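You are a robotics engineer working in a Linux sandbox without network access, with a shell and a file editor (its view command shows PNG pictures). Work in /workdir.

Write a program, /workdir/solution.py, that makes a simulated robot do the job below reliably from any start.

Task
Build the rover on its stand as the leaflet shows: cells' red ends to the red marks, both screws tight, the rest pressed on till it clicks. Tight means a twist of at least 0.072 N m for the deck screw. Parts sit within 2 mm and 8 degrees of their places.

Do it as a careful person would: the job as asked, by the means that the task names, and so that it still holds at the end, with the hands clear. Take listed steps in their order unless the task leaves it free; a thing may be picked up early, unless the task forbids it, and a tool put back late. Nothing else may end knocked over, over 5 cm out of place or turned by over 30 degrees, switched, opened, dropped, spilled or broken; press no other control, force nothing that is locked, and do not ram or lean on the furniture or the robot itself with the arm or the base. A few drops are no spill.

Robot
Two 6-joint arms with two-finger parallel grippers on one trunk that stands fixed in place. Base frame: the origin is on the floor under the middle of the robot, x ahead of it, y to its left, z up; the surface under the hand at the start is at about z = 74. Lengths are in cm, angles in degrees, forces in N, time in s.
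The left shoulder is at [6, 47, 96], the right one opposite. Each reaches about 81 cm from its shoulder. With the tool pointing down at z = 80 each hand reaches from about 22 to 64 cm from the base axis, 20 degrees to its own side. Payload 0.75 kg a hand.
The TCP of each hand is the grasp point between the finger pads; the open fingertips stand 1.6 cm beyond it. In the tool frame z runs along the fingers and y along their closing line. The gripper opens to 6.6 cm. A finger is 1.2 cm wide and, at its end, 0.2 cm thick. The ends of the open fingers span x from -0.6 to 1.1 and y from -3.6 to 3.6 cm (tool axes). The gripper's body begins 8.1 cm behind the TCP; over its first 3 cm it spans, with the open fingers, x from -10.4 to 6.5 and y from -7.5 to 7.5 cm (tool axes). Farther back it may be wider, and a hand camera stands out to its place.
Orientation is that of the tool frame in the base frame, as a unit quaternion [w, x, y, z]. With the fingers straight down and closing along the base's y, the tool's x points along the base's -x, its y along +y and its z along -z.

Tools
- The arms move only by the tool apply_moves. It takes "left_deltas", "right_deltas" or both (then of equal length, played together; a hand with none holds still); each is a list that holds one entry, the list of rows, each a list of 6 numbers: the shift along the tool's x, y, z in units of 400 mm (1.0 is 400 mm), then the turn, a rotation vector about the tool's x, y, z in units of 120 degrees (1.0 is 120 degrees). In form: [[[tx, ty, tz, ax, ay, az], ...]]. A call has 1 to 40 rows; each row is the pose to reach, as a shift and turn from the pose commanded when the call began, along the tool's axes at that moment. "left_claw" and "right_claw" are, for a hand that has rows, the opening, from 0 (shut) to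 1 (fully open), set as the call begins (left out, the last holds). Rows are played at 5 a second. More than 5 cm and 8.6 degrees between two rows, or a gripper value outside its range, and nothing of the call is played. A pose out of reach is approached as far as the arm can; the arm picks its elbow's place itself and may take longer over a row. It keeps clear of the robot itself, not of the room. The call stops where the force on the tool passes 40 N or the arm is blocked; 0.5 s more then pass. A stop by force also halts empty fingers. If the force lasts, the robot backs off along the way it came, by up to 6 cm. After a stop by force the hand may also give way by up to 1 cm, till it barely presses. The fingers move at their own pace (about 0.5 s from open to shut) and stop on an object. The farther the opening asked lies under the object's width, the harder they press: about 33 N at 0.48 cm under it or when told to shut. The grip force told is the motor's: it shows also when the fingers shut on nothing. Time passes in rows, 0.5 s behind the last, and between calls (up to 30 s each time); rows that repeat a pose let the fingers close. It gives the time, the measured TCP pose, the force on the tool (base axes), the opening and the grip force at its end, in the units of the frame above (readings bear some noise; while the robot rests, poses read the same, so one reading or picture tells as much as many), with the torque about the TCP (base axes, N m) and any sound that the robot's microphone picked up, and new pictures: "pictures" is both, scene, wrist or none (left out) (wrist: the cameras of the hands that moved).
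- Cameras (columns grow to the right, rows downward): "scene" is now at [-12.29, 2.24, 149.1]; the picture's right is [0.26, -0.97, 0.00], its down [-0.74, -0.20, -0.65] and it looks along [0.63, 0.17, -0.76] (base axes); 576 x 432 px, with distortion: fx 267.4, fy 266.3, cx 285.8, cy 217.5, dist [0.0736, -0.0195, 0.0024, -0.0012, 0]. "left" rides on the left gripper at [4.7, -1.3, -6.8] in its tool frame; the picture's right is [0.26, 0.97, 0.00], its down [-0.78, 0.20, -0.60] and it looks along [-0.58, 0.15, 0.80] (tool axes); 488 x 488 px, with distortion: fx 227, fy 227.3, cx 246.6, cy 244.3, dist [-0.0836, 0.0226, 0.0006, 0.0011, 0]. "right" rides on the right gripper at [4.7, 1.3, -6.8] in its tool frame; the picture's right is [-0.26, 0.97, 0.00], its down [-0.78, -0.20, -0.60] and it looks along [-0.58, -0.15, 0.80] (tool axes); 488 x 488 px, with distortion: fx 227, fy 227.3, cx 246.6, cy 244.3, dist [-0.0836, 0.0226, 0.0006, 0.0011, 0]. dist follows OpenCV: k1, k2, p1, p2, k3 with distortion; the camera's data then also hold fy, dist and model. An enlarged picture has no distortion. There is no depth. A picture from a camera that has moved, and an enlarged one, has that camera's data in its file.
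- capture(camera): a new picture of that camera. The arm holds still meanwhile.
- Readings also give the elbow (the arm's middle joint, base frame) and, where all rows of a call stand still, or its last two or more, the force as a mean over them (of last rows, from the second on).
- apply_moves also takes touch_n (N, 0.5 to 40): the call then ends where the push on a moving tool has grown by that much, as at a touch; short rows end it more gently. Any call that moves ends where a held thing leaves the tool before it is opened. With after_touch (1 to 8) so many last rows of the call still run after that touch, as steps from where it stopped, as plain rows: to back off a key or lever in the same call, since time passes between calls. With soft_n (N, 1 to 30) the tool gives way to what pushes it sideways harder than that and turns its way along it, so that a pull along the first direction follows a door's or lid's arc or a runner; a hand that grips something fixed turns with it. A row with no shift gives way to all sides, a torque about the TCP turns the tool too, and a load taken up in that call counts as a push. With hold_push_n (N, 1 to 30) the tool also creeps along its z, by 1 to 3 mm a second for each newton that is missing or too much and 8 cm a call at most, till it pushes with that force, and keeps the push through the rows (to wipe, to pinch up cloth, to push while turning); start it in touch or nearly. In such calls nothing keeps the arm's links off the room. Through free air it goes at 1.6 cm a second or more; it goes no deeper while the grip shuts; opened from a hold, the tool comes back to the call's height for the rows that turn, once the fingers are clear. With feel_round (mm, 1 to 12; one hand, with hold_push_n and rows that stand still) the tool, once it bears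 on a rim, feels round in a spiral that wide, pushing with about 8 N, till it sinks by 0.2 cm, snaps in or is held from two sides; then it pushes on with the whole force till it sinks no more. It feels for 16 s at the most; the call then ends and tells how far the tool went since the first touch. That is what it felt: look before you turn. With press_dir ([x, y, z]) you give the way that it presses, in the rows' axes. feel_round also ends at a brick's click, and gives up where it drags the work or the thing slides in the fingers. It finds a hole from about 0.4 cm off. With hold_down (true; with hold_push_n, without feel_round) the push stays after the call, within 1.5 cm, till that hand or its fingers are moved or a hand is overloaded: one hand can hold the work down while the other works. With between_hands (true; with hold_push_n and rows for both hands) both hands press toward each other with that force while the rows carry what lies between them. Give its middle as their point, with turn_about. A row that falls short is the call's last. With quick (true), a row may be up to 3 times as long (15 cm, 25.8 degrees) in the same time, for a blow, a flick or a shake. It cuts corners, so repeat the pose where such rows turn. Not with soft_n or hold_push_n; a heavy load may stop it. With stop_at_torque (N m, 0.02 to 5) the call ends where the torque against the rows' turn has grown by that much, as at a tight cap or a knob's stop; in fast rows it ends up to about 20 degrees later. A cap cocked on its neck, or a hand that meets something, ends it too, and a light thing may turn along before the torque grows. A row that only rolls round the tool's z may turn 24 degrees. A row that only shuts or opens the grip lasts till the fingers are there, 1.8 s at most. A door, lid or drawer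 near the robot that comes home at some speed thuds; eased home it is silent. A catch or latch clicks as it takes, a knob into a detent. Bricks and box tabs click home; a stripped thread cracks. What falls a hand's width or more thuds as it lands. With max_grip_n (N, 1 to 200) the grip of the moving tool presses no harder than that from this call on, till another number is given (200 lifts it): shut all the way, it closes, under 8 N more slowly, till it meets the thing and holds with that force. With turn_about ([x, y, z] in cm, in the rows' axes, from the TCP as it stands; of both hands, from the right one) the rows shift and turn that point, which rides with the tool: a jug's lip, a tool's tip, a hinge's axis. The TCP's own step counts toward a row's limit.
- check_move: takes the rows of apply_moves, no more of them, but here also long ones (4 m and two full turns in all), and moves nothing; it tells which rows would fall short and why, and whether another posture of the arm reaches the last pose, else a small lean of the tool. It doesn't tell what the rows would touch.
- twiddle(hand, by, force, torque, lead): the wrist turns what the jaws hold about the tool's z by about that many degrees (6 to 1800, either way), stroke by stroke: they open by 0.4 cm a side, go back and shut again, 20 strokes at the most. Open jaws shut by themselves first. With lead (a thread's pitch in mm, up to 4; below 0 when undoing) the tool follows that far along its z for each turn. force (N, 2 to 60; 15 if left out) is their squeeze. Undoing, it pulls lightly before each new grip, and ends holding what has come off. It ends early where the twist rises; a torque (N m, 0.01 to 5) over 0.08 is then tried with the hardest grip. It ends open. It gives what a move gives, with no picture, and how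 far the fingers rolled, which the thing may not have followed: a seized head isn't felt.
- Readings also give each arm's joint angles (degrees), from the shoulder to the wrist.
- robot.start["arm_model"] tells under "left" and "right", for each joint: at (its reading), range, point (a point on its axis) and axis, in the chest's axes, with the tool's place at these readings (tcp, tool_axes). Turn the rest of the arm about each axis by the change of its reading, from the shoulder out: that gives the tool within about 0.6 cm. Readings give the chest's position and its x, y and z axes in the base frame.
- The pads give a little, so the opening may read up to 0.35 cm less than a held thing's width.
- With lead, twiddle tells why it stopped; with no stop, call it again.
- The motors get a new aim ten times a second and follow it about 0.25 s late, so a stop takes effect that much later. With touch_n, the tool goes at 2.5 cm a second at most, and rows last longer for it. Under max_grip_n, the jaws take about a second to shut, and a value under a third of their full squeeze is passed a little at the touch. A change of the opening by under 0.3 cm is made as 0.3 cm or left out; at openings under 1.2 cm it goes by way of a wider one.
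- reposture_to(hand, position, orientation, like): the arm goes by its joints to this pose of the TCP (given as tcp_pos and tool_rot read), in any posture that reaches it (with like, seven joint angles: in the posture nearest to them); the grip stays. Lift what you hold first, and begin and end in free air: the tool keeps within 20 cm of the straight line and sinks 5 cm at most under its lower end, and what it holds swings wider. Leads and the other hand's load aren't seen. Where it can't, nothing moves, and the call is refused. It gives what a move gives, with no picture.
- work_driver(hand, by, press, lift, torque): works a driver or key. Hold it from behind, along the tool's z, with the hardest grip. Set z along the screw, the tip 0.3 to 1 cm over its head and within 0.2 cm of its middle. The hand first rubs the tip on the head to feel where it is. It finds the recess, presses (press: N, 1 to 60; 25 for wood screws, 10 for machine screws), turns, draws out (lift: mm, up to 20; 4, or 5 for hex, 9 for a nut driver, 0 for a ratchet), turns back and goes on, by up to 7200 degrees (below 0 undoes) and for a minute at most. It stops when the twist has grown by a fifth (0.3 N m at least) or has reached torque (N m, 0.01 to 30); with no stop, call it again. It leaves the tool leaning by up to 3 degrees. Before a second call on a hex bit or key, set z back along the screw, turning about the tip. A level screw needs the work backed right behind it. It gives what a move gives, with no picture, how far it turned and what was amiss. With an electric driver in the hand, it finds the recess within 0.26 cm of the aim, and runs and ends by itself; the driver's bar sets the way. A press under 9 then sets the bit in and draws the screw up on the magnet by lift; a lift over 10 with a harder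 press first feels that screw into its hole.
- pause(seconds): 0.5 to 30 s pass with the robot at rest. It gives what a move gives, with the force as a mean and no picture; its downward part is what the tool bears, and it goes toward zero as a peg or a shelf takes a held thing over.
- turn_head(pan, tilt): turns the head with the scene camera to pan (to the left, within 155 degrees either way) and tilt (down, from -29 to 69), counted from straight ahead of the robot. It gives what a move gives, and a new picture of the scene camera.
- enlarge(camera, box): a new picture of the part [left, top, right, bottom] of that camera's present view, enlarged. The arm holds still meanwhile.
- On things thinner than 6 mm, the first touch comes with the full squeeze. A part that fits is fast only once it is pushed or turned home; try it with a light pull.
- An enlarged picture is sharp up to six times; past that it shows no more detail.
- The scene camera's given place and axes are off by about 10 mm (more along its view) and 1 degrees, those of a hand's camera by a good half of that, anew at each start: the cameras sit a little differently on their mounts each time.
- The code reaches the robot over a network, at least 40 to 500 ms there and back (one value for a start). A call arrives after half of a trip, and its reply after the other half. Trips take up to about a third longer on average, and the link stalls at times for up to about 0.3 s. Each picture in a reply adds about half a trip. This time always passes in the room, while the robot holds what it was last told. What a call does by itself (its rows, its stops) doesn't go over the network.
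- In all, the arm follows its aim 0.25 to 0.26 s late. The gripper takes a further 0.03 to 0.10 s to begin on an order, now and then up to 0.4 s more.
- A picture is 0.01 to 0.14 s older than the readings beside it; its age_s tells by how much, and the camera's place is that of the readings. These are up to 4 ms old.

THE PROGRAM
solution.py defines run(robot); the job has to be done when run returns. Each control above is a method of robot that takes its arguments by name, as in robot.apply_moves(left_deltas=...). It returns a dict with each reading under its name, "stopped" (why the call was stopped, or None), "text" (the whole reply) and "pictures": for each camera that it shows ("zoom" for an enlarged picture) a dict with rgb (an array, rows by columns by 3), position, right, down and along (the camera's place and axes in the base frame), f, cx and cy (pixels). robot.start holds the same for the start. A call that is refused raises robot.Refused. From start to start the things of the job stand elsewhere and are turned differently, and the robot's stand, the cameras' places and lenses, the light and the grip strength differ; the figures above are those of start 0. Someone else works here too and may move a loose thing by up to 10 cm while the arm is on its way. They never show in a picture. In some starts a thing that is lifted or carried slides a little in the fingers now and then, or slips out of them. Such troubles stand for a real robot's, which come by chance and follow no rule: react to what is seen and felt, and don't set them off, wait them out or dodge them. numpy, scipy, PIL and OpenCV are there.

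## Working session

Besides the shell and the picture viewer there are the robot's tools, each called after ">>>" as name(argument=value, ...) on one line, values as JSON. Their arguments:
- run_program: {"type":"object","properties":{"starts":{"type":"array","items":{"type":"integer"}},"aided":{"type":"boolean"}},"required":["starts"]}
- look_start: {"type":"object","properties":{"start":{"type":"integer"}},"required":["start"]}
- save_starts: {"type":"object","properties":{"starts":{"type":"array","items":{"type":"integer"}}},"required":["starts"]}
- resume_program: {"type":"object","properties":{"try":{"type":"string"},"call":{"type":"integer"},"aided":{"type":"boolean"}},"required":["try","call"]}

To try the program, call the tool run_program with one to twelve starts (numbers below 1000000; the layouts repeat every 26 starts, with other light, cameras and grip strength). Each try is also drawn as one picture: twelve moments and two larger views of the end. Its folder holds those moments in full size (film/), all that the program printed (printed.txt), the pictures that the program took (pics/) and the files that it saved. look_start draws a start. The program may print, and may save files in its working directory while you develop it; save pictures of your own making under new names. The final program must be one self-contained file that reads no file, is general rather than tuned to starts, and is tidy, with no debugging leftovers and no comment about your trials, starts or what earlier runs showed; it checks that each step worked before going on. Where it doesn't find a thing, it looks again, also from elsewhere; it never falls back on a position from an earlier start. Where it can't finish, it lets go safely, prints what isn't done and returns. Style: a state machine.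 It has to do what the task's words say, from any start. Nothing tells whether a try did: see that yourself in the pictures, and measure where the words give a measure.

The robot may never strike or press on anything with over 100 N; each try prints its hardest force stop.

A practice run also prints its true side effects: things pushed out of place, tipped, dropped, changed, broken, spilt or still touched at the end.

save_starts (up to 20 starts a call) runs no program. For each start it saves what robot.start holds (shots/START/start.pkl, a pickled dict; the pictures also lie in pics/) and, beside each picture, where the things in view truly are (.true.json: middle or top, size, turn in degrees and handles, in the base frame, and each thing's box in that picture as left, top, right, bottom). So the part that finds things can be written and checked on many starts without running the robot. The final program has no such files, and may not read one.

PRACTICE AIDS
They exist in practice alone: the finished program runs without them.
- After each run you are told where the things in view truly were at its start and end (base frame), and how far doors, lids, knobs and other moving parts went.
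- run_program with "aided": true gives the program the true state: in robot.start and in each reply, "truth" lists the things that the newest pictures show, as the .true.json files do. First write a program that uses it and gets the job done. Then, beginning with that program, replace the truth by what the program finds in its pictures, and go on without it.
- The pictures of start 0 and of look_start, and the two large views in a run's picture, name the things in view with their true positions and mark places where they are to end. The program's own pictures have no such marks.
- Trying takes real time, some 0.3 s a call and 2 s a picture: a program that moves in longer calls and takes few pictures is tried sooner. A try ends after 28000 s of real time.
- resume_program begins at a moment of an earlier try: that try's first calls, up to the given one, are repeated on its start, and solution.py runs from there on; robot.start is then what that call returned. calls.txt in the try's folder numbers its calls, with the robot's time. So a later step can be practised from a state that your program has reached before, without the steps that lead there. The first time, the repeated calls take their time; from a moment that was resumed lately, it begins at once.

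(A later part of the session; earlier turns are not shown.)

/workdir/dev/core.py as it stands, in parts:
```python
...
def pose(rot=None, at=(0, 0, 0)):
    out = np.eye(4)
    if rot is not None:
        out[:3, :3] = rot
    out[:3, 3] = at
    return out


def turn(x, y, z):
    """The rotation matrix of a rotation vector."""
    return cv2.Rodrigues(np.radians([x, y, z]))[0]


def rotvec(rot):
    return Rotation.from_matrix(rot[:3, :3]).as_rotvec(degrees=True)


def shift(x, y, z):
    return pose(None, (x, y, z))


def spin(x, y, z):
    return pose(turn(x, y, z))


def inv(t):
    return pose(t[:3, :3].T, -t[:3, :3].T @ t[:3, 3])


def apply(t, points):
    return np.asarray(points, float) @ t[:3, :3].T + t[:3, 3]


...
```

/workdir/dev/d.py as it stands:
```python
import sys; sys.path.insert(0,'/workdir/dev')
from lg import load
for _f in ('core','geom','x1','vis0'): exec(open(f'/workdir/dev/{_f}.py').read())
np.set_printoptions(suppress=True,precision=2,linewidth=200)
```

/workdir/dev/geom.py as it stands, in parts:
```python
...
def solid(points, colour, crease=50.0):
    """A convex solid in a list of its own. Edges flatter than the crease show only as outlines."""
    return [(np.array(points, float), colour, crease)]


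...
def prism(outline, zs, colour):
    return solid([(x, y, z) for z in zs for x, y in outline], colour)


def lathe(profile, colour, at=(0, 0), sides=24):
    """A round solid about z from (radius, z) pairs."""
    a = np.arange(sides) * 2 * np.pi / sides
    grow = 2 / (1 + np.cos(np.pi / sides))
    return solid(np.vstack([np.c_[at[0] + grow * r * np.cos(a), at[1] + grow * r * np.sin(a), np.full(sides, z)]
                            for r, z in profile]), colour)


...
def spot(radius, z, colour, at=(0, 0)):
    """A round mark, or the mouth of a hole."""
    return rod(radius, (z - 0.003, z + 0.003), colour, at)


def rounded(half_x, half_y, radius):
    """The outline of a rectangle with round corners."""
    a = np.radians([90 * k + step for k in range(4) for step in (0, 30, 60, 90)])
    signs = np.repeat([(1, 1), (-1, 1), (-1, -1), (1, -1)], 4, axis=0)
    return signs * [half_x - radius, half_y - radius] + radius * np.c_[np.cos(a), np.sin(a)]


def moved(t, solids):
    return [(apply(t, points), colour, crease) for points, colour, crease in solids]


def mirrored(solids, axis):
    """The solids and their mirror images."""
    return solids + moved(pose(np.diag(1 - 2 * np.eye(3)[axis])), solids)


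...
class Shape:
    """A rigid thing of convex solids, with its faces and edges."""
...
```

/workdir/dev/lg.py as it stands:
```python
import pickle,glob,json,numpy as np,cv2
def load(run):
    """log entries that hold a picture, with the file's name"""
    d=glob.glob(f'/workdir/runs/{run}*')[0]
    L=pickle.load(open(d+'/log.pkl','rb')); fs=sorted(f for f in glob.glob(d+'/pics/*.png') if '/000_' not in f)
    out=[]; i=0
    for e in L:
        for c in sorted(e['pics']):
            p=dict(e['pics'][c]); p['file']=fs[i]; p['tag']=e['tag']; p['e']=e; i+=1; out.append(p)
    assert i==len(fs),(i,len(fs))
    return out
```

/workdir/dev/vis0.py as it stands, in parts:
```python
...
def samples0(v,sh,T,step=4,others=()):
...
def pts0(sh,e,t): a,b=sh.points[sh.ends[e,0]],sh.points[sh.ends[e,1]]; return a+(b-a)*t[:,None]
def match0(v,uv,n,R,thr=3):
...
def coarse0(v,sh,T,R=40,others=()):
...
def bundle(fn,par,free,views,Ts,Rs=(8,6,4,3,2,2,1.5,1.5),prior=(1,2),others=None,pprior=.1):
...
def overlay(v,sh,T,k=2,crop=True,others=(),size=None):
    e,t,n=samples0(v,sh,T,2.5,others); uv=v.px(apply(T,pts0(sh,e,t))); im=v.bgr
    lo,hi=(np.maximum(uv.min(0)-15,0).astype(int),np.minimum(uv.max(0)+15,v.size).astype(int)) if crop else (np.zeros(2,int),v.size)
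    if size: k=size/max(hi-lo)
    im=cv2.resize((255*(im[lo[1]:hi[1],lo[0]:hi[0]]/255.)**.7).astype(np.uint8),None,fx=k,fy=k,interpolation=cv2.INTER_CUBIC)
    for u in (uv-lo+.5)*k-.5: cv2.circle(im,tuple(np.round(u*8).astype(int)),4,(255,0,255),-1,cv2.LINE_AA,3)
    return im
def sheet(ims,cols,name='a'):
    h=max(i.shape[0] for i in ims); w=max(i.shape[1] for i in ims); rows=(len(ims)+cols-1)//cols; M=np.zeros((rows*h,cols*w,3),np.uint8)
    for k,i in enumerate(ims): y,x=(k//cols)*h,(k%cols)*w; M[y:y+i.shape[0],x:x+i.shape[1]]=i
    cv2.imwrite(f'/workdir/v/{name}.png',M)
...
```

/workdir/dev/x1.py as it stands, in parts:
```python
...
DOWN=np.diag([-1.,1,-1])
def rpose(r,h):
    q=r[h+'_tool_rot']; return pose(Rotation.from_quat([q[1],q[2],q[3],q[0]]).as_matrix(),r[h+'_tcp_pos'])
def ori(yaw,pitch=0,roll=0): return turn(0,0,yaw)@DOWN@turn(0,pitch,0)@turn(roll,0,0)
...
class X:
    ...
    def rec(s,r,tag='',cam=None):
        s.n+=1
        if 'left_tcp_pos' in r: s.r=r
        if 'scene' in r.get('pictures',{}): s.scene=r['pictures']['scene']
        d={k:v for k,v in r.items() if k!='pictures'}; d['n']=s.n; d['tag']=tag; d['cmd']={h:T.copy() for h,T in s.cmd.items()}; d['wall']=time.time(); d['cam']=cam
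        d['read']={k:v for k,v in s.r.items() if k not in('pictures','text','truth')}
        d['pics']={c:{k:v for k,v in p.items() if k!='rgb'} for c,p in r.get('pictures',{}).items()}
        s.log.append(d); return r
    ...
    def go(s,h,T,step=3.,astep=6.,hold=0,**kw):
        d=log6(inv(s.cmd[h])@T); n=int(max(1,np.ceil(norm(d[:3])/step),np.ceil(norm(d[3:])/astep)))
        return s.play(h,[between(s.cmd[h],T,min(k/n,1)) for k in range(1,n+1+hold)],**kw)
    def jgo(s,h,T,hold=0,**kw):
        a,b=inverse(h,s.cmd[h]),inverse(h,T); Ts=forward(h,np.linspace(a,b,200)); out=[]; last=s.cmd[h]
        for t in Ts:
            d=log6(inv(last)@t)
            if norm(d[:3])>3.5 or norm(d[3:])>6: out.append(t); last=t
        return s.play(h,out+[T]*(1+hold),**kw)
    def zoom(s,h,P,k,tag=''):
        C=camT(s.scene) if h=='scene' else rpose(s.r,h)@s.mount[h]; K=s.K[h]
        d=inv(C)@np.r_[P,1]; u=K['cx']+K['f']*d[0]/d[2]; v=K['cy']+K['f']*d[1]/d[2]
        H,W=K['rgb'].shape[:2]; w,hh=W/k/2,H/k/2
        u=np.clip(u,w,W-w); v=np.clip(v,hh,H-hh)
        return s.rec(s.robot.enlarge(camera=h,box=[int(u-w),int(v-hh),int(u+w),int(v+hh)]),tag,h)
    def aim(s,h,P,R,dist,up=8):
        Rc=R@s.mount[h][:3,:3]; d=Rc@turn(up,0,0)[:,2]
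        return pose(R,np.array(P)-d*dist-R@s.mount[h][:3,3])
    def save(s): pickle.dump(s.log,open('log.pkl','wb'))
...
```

View /workdir/v/a.png

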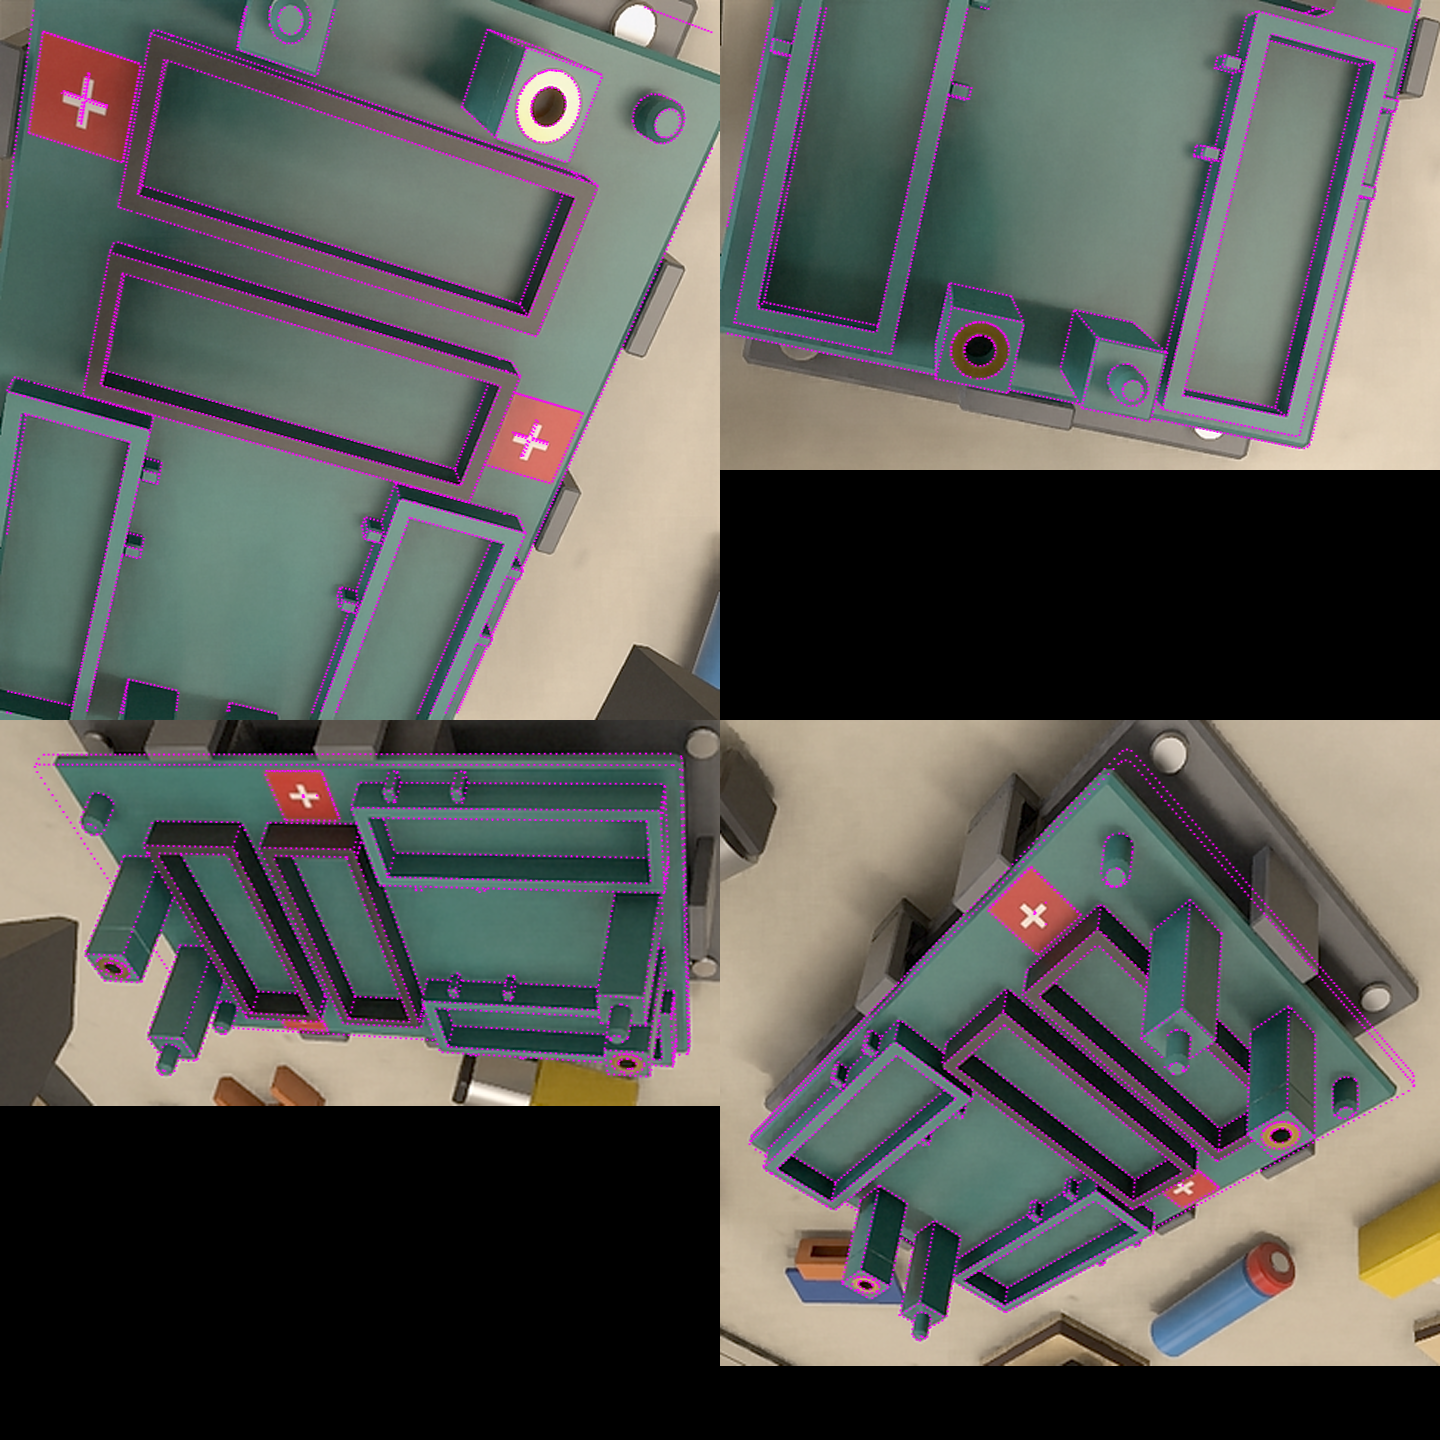

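```bash
cd /workdir/dev; grep -h -o '"name": "rover wheel"[^}]*' ../shots/*/pics/*.true.json | head -1; python3 - <<'EOF'
exec(open('m_chassis.py').read().split("if __name__")[0])
par,Ts=pickle.load(open('chassis.pkl','rb')); k=3.6/par['px']; par={a:b*k for a,b in par.items()}; par.update(hx=5.22,y0=-7.25,y1=7.3,pt=.06)
for T in Ts: T[:3,3]*=k
L=[p for p in load('004') if p['tag']=='chassis' and 'dist' not in p]+[p for p in load('006') if p['tag']=='stand']; vs=[V0(p) for p in L]
par,Ts=bundle(chassis,par,[k for k in par if k not in('px','pt','fy')],vs,Ts,(10,8,6,4,3,2,2,2),(2,5),pprior=.2)
pickle.dump((par,Ts),open('chassis2.pkl','wb')); print(par['fy'])
EOF
cat > m_parts.py <<'EOF'
exec(open('d.py').read())
def motor(y1,yb,hw,hh,bv,cr,cf,yc,y0,kr,kf,sy,sr,sl):
    s=box((-hw,hw),(yb,y1),(-hh,hh),'yellow',bv)
    def can(r,f,ys,col):
        a=np.linspace(-1,1,7)*np.arcsin(f/r); o=np.c_[r*np.sin(a),r*np.cos(a)]
        return solid([(x,y,z*sg) for y in ys for x,z in o for sg in(1,-1)],col,30)
    s+=can(cr,cf,(yc,yb),'steel')+can(kr,kf,(y0,yc),'black')
    return s+moved(shift(0,sy,0)@TO_X,lathe([(sr,hw),(sr,sl-.15),(sr-.1,sl)],'table',sides=12))
def cell(r,x0,xr,x1,rr,bv,sp):
    return moved(TO_X,lathe([(r-bv,x0),(r,x0+bv),(r,xr-bv),(r-bv,xr)],'sky')+lathe([(rr-bv,xr),(rr,xr+bv),(rr,x1-bv),(rr-bv,x1)],'red')+spot(sp,x1+.02,'steel'))
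def wheel(r,w,bv,hr,hl,ho,dr,sr):
    return moved(TO_X,lathe([(r-bv,0),(r,bv),(r,w-bv),(r-bv,w)],'black',sides=40)+rod(hr,(-hl,0),'yellow')+spot(ho,-hl,'black')+rod(dr,(w,w+.02),'yellow',sides=32)+spot(sr,w+.02,'grey'))
def sonar(fx,fy,fz,bv,sx,sy,bx,b0,b1,z0,z1,ex,ez,er,el):
    s=box((-fx,fx),(-fy,fy),(0,fz),'orange',bv)+box((-sx,sx),(-sy,sy),(-.003,.003),'black')+box((-bx,bx),(b0,b1),(z0,z1),'navy')
    return s+mirrored(moved(shift(ex,0,ez)@TO_Y,rod(er,(el,b0),'steel')),0)
def controller(hx,hy,bz,pz,bx,by,ux,u0,u1,uz,cx,c0,c1,cz):
    return box((-bx,bx),(-by,by),(0,bz),'black')+box((-hx,hx),(-hy,hy),(bz,pz),'navy')+box((-ux,ux),(u0,u1),(pz,uz),'steel')+box((-cx,cx),(c0,c1),(pz,cz),'black')
def shield(hx,hy,z0,z1,h0,h1,hl,gx,g0,g1,gz,cx,cy,cz,bv):
    return mirrored(box((h0,h1),(-hl,hl),(0,z0),'black'),0)+box((-hx,hx),(-hy,hy),(z0,z1),'red')+mirrored(box((-gx,gx),(g0,g1),(z1,gz),'green',bv),1)+box((-cx,cx),(-cy,cy),(z1,cz),'black',bv)
def bumper(hx,y0,y1,h,bv,bx,bw,by,bz,hr):
    return box((-hx,hx),(y0,y1),(0,h),'black',bv)+mirrored(box((bx-bw,bx+bw),(y1-bv,by),(0,bz),'black',.04)+spot(hr,bz,'black',(bx,0)),0)
def antenna(r,h,h2,r2,r3,h3,H,ho):
    return lathe([(r,0),(r,h),(r2,h2)],'black')+lathe([(r2,h2),(r3,h3),(r3*.4,H)],'black',sides=12)+spot(ho,0,'black')
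def clip(ox,ix,hy,zb,H,bv,tip):
    leg=solid(np.vstack([box((ix,ox),(-hy,hy),(tip,zb),'orange',bv)[0][0],box((ix+.08,ox-.08),(-hy+.1,hy-.1),(0,tip),'orange')[0][0]]),'orange')
    return box((-ox,ox),(-hy,hy),(zb,H),'orange',bv)+mirrored(leg,0)
def screw(hr,hh,sr,sl,bv):
    return lathe([(hr,0),(hr,hh-bv),(hr-bv,hh)],'steel')+lathe([(sr-.07,-sl),(sr,-sl+.07),(sr,0)],'steel',sides=12)
def dome(r,h,r1,h1,r2,h2,r3,H):
    return lathe([(r,0),(r,h),(r1,h1),(r2,h2),(r3,H)],'red')
def deck(hx,y0,y1,cr,th,hr,rx,ry,fx,fy,ay,ar,ah,t1,t2,tx,ty,tz,sy,sx,sw,sz,lx,ly,lr,lh,mr):
    s=prism(rounded(hx,(y1-y0)/2,cr)+[0,(y0+y1)/2],(-th,0),'grey')+mirrored(spot(hr,0,'black',(rx,ry))+spot(hr,0,'black',(fx,fy)),0)
    peg=lambda r,h,at: lathe([(r,0),(r,h-.12),(r-.1,h)],'grey',at,12)
    s+=peg(ar,ah,(0,ay))+peg(lr,lh,(lx,ly))+peg(lr,lh,(-lx,ly))+spot(mr,0,'red',(lx,ly))+spot(mr,0,'green',(-lx,ly))
    for y in(t1,t2): s+=box((-tx,tx),(y-ty,y+ty),(0,tz),'grey',.05)
    return s+box((-sx,sx),(sy-sw,sy+sw),(0,sz),'grey',.05)
Z=lambda a: spin(0,0,a)
P=dict(
motor=(motor,dict(y1=3.1,yb=-.6,hw=.9,hh=1.1,bv=.1,cr=1.05,cf=.8,yc=-2.8,y0=-3.1,kr=.95,kf=.7,sy=2.,sr=.27,sl=2.3),['y1','y0'],shift(32.2,27.4,75.1)@Z(-171+90)@spin(0,180,0)),
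cell=(cell,dict(r=.9,x0=-3.25,xr=2.5,x1=3.25,rr=.9,bv=.07,sp=.35),['x0','x1'],shift(41,26,74.9)@Z(-168)),
wheel=(wheel,dict(r=2.6,w=1.8,bv=.08,hr=.55,hl=.6,ho=.27,dr=1.6,sr=.42),['r'],shift(50,26,77)@Z(94)),
sonar=(sonar,dict(fx=1.3,fy=.55,fz=1.1,bv=.06,sx=.85,sy=.22,bx=2.25,b0=0,b1=.16,z0=1.1,z1=3.1,ex=1.3,ez=2.1,er=.8,el=-.85),['bx'],shift(51.5,15.6,74.7)@Z(140)@spin(90,0,0)),
controller=(controller,dict(hx=1.9,hy=2.8,bz=.75,pz=.9,bx=1.9,by=2.8,ux=.45,u0=2.05,u1=2.85,uz=1.25,cx=.5,c0=-.5,c1=.5,cz=1.05),['hx'],shift(44,36.2,74.8)@Z(-58)),
shield=(shield,dict(hx=1.7,hy=1.8,z0=.85,z1=1.,h0=1.1,h1=1.7,hl=1.75,gx=.9,g0=1.05,g1=1.7,gz=1.75,cx=.65,cy=.65,cz=1.8,bv=.05),['hx'],shift(61.7,41.8,74.9)@Z(-172)),
bumper=(bumper,dict(hx=5.4,y0=-1.55,y1=-1.05,h=1.6,bv=.1,bx=4.2,bw=.7,by=.75,bz=1.1,hr=.32),['hx'],shift(44.9,46.8,74.8)@Z(-106)),
antenna=(antenna,dict(r=.8,h=1.6,h2=2.2,r2=.3,r3=.22,h3=5.8,H=6.,ho=.33),['H'],shift(36.9,51.7,74.8)@Z(-56)@spin(90,0,0)),
clip=(clip,dict(ox=1.7,ix=1.35,hy=.6,zb=2.3,H=2.7,bv=.05,tip=.2),['ox'],shift(28.3,.4,74.6)@Z(22)@spin(90,0,0)),
screw=(screw,dict(hr=.45,hh=.45,sr=.24,sl=1.25,bv=.08),['hr'],shift(22.5,-2.2,74.35)@Z(-131)@spin(79,0,0)),
dome=(dome,dict(r=.65,h=1.3,r1=.58,h1=1.65,r2=.4,h2=1.9,r3=.15,H=2.),['r'],shift(56,-12.6,74.65)@Z(141)@spin(90,0,0)),
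deck=(deck,dict(hx=2.9,y0=-7.1,y1=7.5,cr=.6,th=.6,hr=.28,rx=1.1,ry=6.66,fx=1.8,fy=-6.24,ay=4.7,ar=.28,ah=1.,t1=2.5,t2=-1.4,tx=.6,ty=.18,tz=.6,sy=-5.2,sx=.8,sw=.2,sz=.8,lx=2.,ly=-3.5,lr=.25,lh=.8,mr=.75),['rx','ry','fx','fy'],shift(43.3,-8.3,76)@Z(-85)))
def fitpart(name,flips,show,size=360,**kw):
    fn,par,fixed,W=P[name]; par=dict(par,**kw); vs=[V0(p) for p in load('006') if p['tag']==name and '239_' not in p['file']]; sh=Shape(fn(**par)); best=None
    for F in flips:
        Ts=[coarse0(v,sh,inv(v.T)@W@F@shift(*-sh.centre),60) for v in vs]; sc=0
        for v,T in zip(vs,Ts):
            e,t,n=samples0(v,sh,T); off,w=match0(v,v.px(apply(T,pts0(sh,e,t))),n,4); sc+=w.mean()
        if best is None or sc>best[0]: best=(sc,Ts,F)
    print(name,rotvec(best[2]))
    par,Ts=bundle(fn,par,[k for k in par if k not in fixed],vs,best[1],(14,12,10,8,6,5,4,3,3,2,2),(1,1.5))
    sh=Shape(fn(**par)); pickle.dump((par,Ts),open(name+'.pkl','wb'))
    return [overlay(vs[i],sh,Ts[i],size=size) for i in show]
I=np.eye(4)
if __name__=='__main__':
    ims=fitpart('motor',[I,spin(0,180,0)],[2,3])+fitpart('cell',[I],[2,4])+fitpart('wheel',[I,Z(180)],[2,5])+fitpart('sonar',[I,spin(0,180,0)],[0,2])+fitpart('controller',[I,Z(180)],[1,2])+fitpart('shield',[I],[1,2])
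    ims+=fitpart('bumper',[I,Z(180)],[0,5])+fitpart('antenna',[I,spin(180,0,0)],[0,2])+fitpart('clip',[I,spin(180,0,0)],[1,4])+fitpart('screw',[I],[0,4])+fitpart('dome',[I,spin(180,0,0)],[0,1])+fitpart('deck',[I,Z(180)],[1,2])
    sheet([cv2.resize(i,None,fx=.75,fy=.75,interpolation=cv2.INTER_AREA) for i in ims],6)
EOF
python3 m_parts.py
```

```text
"name": "rover wheel", "centre": [49.7, 21.8, 77.0], "size": [5.2, 5.2, 2.4], "yaw": 170.0, "tilt": 90, "foot_top_z": [74.3, 79.7], "box": [240, 212, 258, 240]
inl [0.91, 0.87, 0.89, 0.89, 0.85, 0.91, 0.84, 0.82, 0.9, 0.85, 0.82, 0.91, 0.87, 0.85, 0.93, 0.91, 0.88, 0.86] rms 0.2
hx=5.281, y0=-7.256, y1=7.198, th=0.243, py=3.931, phx=0.957, phy=3.165, pw=0.306, ph=0.745, ry=2.158, rd=0.781, rw=0.093, ro=0.333, rh=0.580, c1=-1.044, c2=-4.145, chx=3.343, chy=0.946, cw=0.258, ch=0.795, m0=3.702, m1=5.207, mh=0.704, rx=1.101, ry2=6.659, fx=1.801, ps=0.541, hh=3.196, br=0.422, bh=0.228, gr=0.250, gh=0.798, bx=4.200, by=-6.444, bpr=0.294, bph=0.891, plus=0.359
-6.242293237944073
motor [0. 0. 0.]
inl [0.97, 0.93, 0.8, 0.85, 0.95] rms 0.19
yb=-0.640, hw=0.941, hh=1.134, bv=0.159, cr=1.128, cf=0.917, yc=-2.756, kr=1.029, kf=0.752, sy=1.986, sr=0.271, sl=2.334
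cell [0. 0. 0.]
inl [0.98, 0.96, 0.98, 0.91, 0.93, 0.98] rms 0.17
r=0.930, xr=2.488, rr=0.930, bv=0.122, sp=0.400
wheel [0. 0. 0.]
inl [0.75, 0.83, 0.77, 0.87, 0.75, 0.74] rms 0.24
w=1.861, bv=0.170, hr=0.605, hl=0.517, ho=0.281, dr=1.792, sr=0.492
sonar [0. 0. 0.]
inl [0.94, 0.85, 0.91] rms 0.21
fx=1.389, fy=0.586, fz=1.036?, bv=0.001, sx=0.850?, sy=0.220?, b0=-0.025, b1=0.292, z0=1.081, z1=3.136?, ex=1.314, ez=2.146?, er=0.806, el=-0.729
controller [0. 0. 0.]
inl [0.95, 0.9, 0.88, 0.61, 0.77, 0.95] rms 0.21
hy=2.806, bz=1.039, pz=1.039, bx=1.899, by=2.806, ux=0.469, u0=2.084, u1=2.850, uz=1.423, cx=0.513, c0=-0.601, c1=0.425, cz=1.171
shield [0. 0. 0.]
inl [0.81, 0.93, 0.79] rms 0.2
hy=1.763, z0=0.971, z1=0.972, h0=1.153, h1=1.699, hl=1.710, gx=1.006, g0=1.001, g1=1.715, gz=1.706, cx=0.705, cy=0.708, cz=1.806, bv=0.071
bumper [0. 0. 0.]
inl [0.97, 0.96, 0.92, 0.84, 0.96, 0.92] rms 0.21
y0=-1.594?, y1=-0.964?, h=1.605?, bv=0.152, bx=4.225, bw=0.706, by=0.709?, bz=1.262, hr=0.320?
antenna [180.   0.   0.]
inl [0.15, 0.05, 0.16, 0.24, 0.1] rms 0.36
r=0.779?, h=1.612?, h2=2.221?, r2=0.298, r3=0.204?, h3=5.798?, ho=0.330?
clip [0. 0. 0.]
inl [0.78, 0.88, 0.82, 0.77, 0.5, 0.88] rms 0.22
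ix=1.284, hy=0.620, zb=2.306, H=2.631, bv=0.042, tip=0.145?
screw [0. 0. 0.]
inl [0.15, 0.34, 0.42, 0.39, 0.37] rms 0.39
hh=0.415, sr=0.230, sl=1.192?, bv=0.078?
dome [0. 0. 0.]
inl [0.24, 0.27] rms 0.37
h=1.300?, r1=0.580?, h1=1.650?, r2=0.400?, h2=1.900?, r3=0.150?, H=2.000?
deck [0. 0. 0.]
inl [0.91, 0.91, 0.94, 0.97] rms 0.15
hx=2.892, y0=-7.050, y1=7.549?, cr=0.447?, th=0.798, hr=0.261, ay=4.698?, ar=0.267?, ah=0.992?, t1=2.619, t2=-1.373, tx=0.593?, ty=0.065, tz=0.643?, sy=-5.154, sx=0.804?, sw=0.075, sz=0.801?, lx=1.992, ly=-3.158, lr=0.235, lh=0.709?, mr=0.793
```

View /workdir/v/a.png

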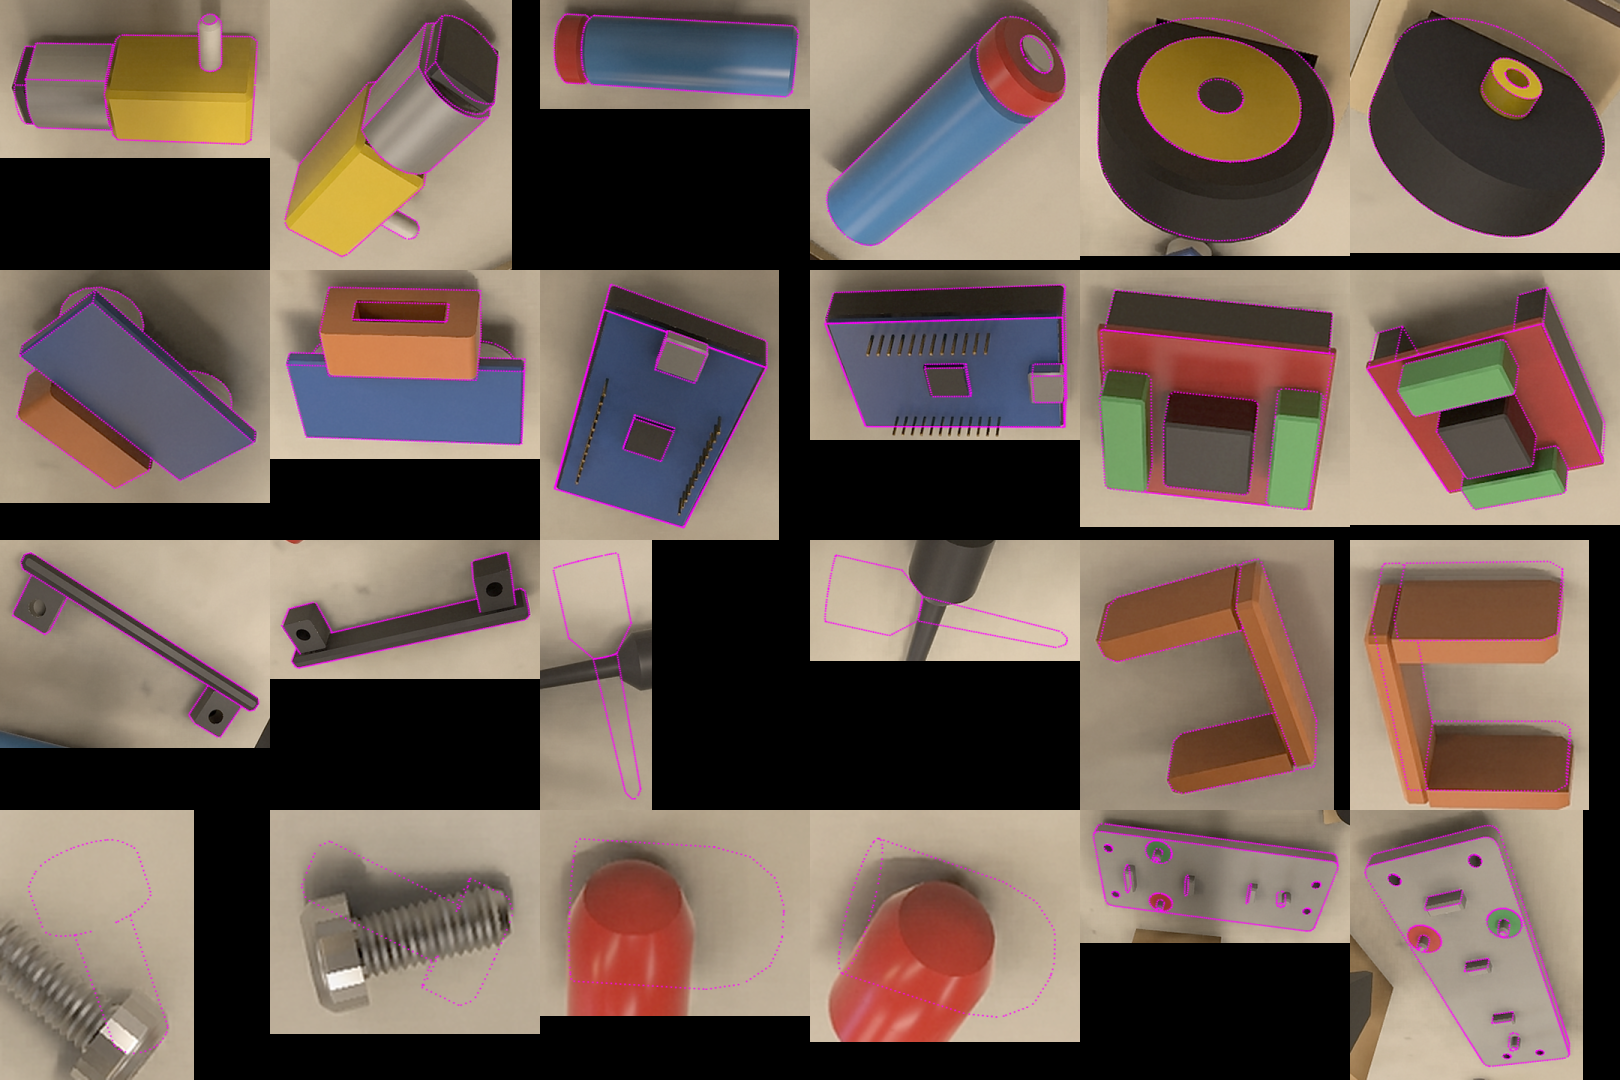

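```bash
cd /workdir/dev; cat > m_parts2.py <<'EOF'
exec(open('m_parts.py').read().split("if __name__")[0])
def dome(r,h,r1,H): return lathe([(r,0),(r,h),(r1,H)],'red')
def screw(hr,hh,h1,r1,sr,sl): return lathe([(hr,0),(hr,h1),(r1,hh)],'steel')+lathe([(sr-.08,-sl),(sr,-sl+.1),(sr,0)],'steel',sides=12)
def deck(hx,y0,y1,cr,th,hr,rx,ry,fx,fy,ay,ar,ah,t1,t2,tx,ty,tz,sy,sx,sw,sz,lx,ly,lr,lh,mr):
    s=prism(rounded(hx,(y1-y0)/2,cr)+[0,(y0+y1)/2],(-th,0),'grey')+mirrored(spot(hr,0,'black',(rx,ry))+spot(hr,0,'black',(fx,fy)),0)
    peg=lambda r,h,at: lathe([(r,0),(r,h-.12),(r-.1,h)],'grey',at,12)
    s+=peg(ar,ah,(0,ay))+peg(lr,lh,(lx,ly))+peg(lr,lh,(-lx,ly))+spot(mr,0,'red',(lx,ly))+spot(mr,0,'green',(-lx,ly))
    for y in(t1,t2): s+=box((-tx,tx),(y-ty,y+ty),(0,tz),'grey')
    return s+box((-sx,sx),(sy-sw,sy+sw),(0,sz),'grey')
def clip(ox,ix,hy,zb,H,bv,tip,ty):
    leg=solid(np.vstack([box((ix,ox),(-hy,hy),(tip,zb),'orange')[0][0],box((ix,ox),(-ty,ty),(0,tip),'orange')[0][0]]),'orange')
    return box((-ox,ox),(-hy,hy),(zb,H),'orange',bv)+mirrored(leg,0)
def shield(hx,hy,z0,h0,h1,hl,gx,g0,g1,gz,cx,cy,cz,bv,z1):
    return mirrored(box((h0,h1),(-hl,hl),(0,z0),'black'),0)+box((-hx,hx),(-hy,hy),(z0,z1),'red')+mirrored(box((-gx,gx),(g0,g1),(z1,gz),'green',bv),1)+box((-cx,cx),(-cy,cy),(z1,cz),'black',bv)
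def controller(hx,hy,pz,ux,u0,u1,uz,cx,c0,c1,cz,px,p0,p1,ph):
    s=box((-hx,hx),(-hy,hy),(0,pz-.02),'black')+box((-hx,hx),(-hy,hy),(pz-.02,pz),'navy')+box((-ux,ux),(u0,u1),(pz,uz),'steel')+box((-cx,cx),(c0,c1),(pz,cz),'black')
    for y in np.linspace(p0,p1,12): s+=mirrored(box((px-.032,px+.032),(y-.032,y+.032),(pz,ph),'black'),0)
    return s
P['dome']=(dome,dict(r=.65,h=1.5,r1=.5,H=2.),['r','H'],P['dome'][3])
P['screw']=(screw,dict(hr=.45,hh=.45,h1=.35,r1=.35,sr=.24,sl=1.25),['hr'],P['screw'][3])
P['deck']=(deck,dict(pickle.load(open('deck.pkl','rb'))[0],ty=.18,sw=.2,t1=2.6,t2=-1.4,sy=-5.15,ah=.8,lh=.8),P['deck'][2],P['deck'][3])
P['clip']=(clip,dict(ox=1.7,ix=1.3,hy=.6,zb=2.3,H=2.65,bv=.05,tip=.15,ty=.45),['ox'],P['clip'][3])
P['shield']=(shield,dict(pickle.load(open('shield.pkl','rb'))[0],z0=.82,z1=.98),['hx'],P['shield'][3])
P['controller']=(controller,dict(hx=1.9,hy=2.8,pz=1.04,ux=.47,u0=2.08,u1=2.85,uz=1.42,cx=.51,c0=-.6,c1=.42,cz=1.17,px=1.42,p0=-1.6,p1=1.2,ph=1.6),['hx'],P['controller'][3])
def rots(name):
    W=P[name][3]; return [inv(pose(W[:3,:3]))@Z(a)@pose(W[:3,:3]) for a in range(0,360,15)]
if __name__=='__main__':
    ims=fitpart('antenna',[rots('antenna')[k] for k in(5,6,7,17,18,19)],[0,2],400)+fitpart('screw',rots('screw'),[0,4],400)+fitpart('dome',[rots('dome')[k] for k in(5,6,7,17,18,19)],[0,1],400)
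    ims+=fitpart('clip',[I],[4],400)+fitpart('shield',[I],[1],400)+fitpart('controller',[I],[2,5],400)+fitpart('deck',[I],[2,3],400)
    sheet(ims,4)
EOF
python3 m_parts2.py
```

```text
antenna [ 0. 90.  0.]
inl [0.91, 0.92, 1.0, 0.91, 0.94] rms 0.19
r=0.783, h=1.599, h2=2.215, r2=0.287, r3=0.216, h3=5.799?, ho=0.311?
screw [  -0.   -147.24  -28.62]
inl [0.31, 0.73, 0.66, 0.88, 0.96] rms 0.29
hh=0.413, h1=0.334, r1=0.387, sr=0.223, sl=1.274
dome [ 0. 90.  0.]
inl [0.8, 0.16] rms 0.23
h=1.485?, r1=0.511
clip [0. 0. 0.]
inl [0.94, 0.91, 0.86, 0.9, 0.92, 0.92] rms 0.15
ix=1.286, hy=0.601, zb=2.279, H=2.698, bv=0.079, tip=0.194?, ty=0.499
shield [0. 0. 0.]
inl [0.81, 0.93, 0.79] rms 0.19
hy=1.762, z0=0.970, z1=0.970, h0=1.155, h1=1.699, hl=1.710, gx=1.006, g0=1.000, g1=1.715, gz=1.706, cx=0.706, cy=0.709, cz=1.806, bv=0.073
controller [0. 0. 0.]
inl [0.92, 0.82, 0.69, 0.76, 0.74, 0.92] rms 0.31
hy=2.802, pz=1.093, ux=0.502, u0=2.132, u1=2.858, uz=1.488, cx=0.520, c0=-0.601, c1=0.429, cz=1.201, px=1.427, p0=-1.693, p1=1.171, ph=1.639
deck [0. 0. 0.]
inl [0.91, 0.91, 0.93, 0.94] rms 0.15
hx=2.892, y0=-7.041, y1=7.562, cr=0.414?, th=0.804, hr=0.261, ay=4.695?, ar=0.245?, ah=0.793?, t1=2.647, t2=-1.352, tx=0.585, ty=0.051, tz=0.602?, sy=-5.121, sx=0.793, sw=0.084, sz=0.695?, lx=1.994, ly=-3.145, lr=0.236, lh=0.710?, mr=0.794
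```

View /workdir/v/a.png

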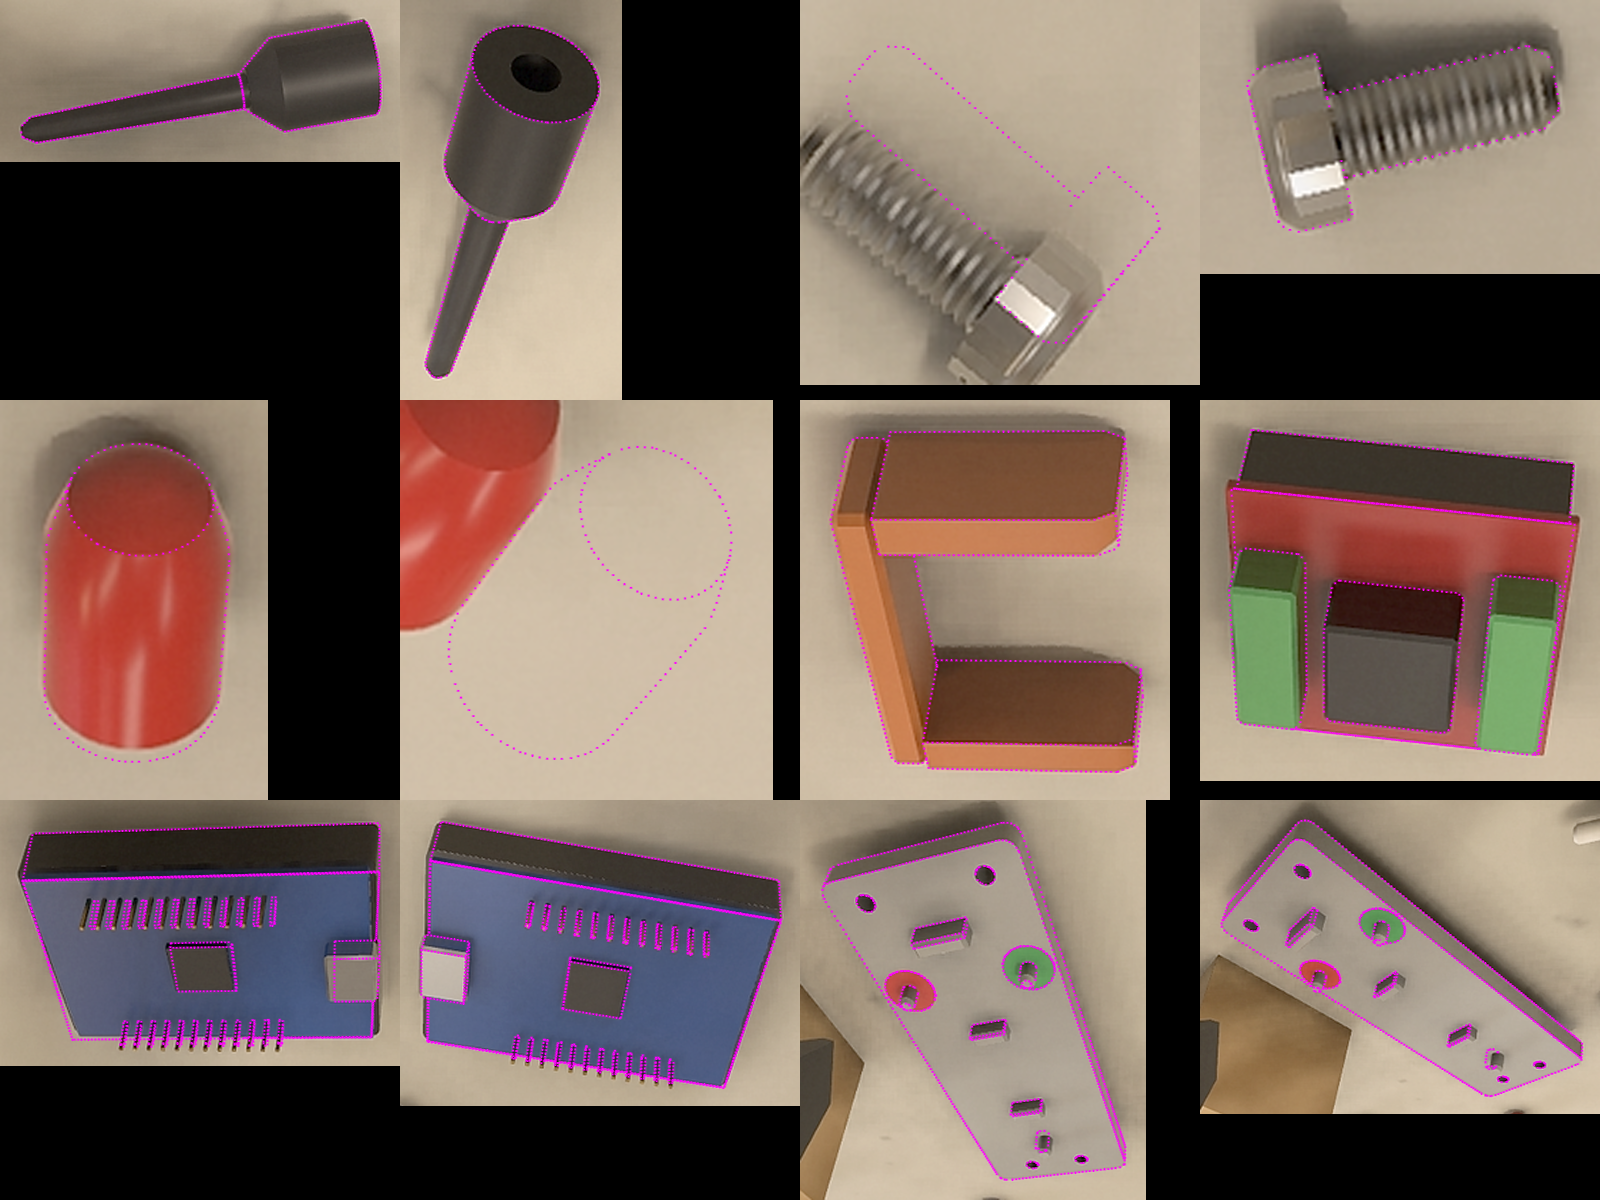

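```bash
cd /workdir; cat > dev/e3.py <<'EOF'
def run(robot):
    x=X(robot)
    x.jgo('left',pose(DOWN,[30,35,112]))
    P=np.array([30,0,88.]); az=62
    def R(roll): return turn(0,0,az)@turn(0,110,0)@turn(0,0,roll)
    x.jgo('right',pose(R(0),P+[0,0,8])); x.go('right',pose(R(0),P))
    C=P-R(0)[:,2]*2
    x.jgo('left',x.aim('left',C,ori(-100,0),24,up=18))
    for roll in(0,45,90,135,-45,-90,-135):
        x.jgo('right',pose(R(roll),P)); x.zoom('left',C,2.8,'finger')
    x.jgo('right',pose(R(0),P))
    x.jgo('left',pose(DOWN,[30,35,112]))
    x.jgo('right',pose(DOWN,[25,-45,108]))
    x.jgo('left',pose(ori(-40),[25,25,95]))
    for c in(1,.6,.3,0):
        x.go('left',x.cmd['left'],hold=4,claw=c); x.zoom('left',rpose(x.r,'left')[:3,3],1.6,'own'); print(c,x.r['left_gripper_width'])
    x.go('left',x.cmd['left'],hold=4,claw=1)
    T=pose(ori(-40),[38,13,86]); x.jgo('left',T); C=[38,13,77]
    x.zoom('left',C,2,'step')
    for ax in range(3):
        for sg in[1]*7+[-1]*7:
            T=shift(*(np.eye(3)[ax]*.1*sg))@T; x.go('left',T); x.zoom('left',C,2,'step')
    for k in range(3): x.rec(robot.pause(seconds=1)); x.zoom('left',C,2,'step')
    x.save()
EOF
cat dev/core.py dev/x1.py dev/e3.py > solution.py
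```

```text
(no output)
```

>>> run_program(starts=[0])

```text
start 0: the program ran to its end; ended at 125 s after 124 calls; force stops 0; side effects: none; picture: runs/007_start0/film.png
truly, at the start (base frame, cm): gear motor middle [32.2, 27.4, 75.1], turned -171.0 degrees; gear motor middle [39.6, 2.3, 75.1], turned 159.0 degrees; battery cell middle [41.0, 26.0, 74.9], turned -168.0 degrees; battery cell middle [50.4, 44.7, 74.9], turned 89.0 degrees; rover deck middle [43.3, -8.3, 76.0], turned -85.0 degrees; motor clip middle [28.3, 0.4, 74.6], turned 22.0 degrees; motor clip middle [51.9, 8.1, 74.6], turned -146.0 degrees; front bumper middle [44.9, 46.8, 74.8], turned -106.0 degrees; deck screw middle [22.5, -2.2, 74.3], turned -131.0 degrees; deck screw middle [28.7, -6.8, 74.3], turned -122.0 degrees; rover controller middle [44.0, 36.2, 74.8], turned -58.0 degrees; motor shield middle [61.7, 41.8, 74.9], turned -172.0 degrees; sonar sensor middle [51.5, 15.6, 74.7], turned 140.0 degrees; lamp dome middle [52.3, -22.1, 74.6], turned 103.0 degrees; lamp dome middle [56.0, -12.6, 74.6], turned 141.0 degrees; rover antenna middle [36.9, 51.7, 74.8], turned -56.0 degrees
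truly, at the end (base frame, cm): gear motor middle [32.2, 27.4, 75.1], turned -171.0 degrees; gear motor middle [39.6, 2.3, 75.1], turned 159.0 degrees; battery cell middle [41.0, 26.0, 74.9], turned -168.0 degrees; battery cell middle [50.4, 44.7, 74.9], turned 89.0 degrees; rover deck middle [43.3, -8.3, 76.0], turned -85.0 degrees; motor clip middle [28.3, 0.4, 74.6], turned 22.0 degrees; motor clip middle [51.9, 8.1, 74.6], turned -146.0 degrees; front bumper middle [44.9, 46.8, 74.8], turned -106.0 degrees; deck screw middle [28.7, -6.8, 74.3], turned -122.0 degrees; rover controller middle [44.0, 36.2, 74.8], turned -58.0 degrees; motor shield middle [61.7, 41.8, 74.9], turned -172.0 degrees; sonar sensor middle [51.5, 15.6, 74.7], turned 140.0 degrees; lamp dome middle [56.0, -12.6, 74.6], turned 141.0 degrees; rover antenna middle [36.9, 51.7, 74.8], turned -56.0 degrees; rover wheel middle [50.0, 26.0, 77.0], turned -176.0 degrees; rover wheel middle [50.4, 0.8, 77.0], turned -156.0 degrees
1 6.6
0.6 4.0
0.3 2.0
0 0.0
```

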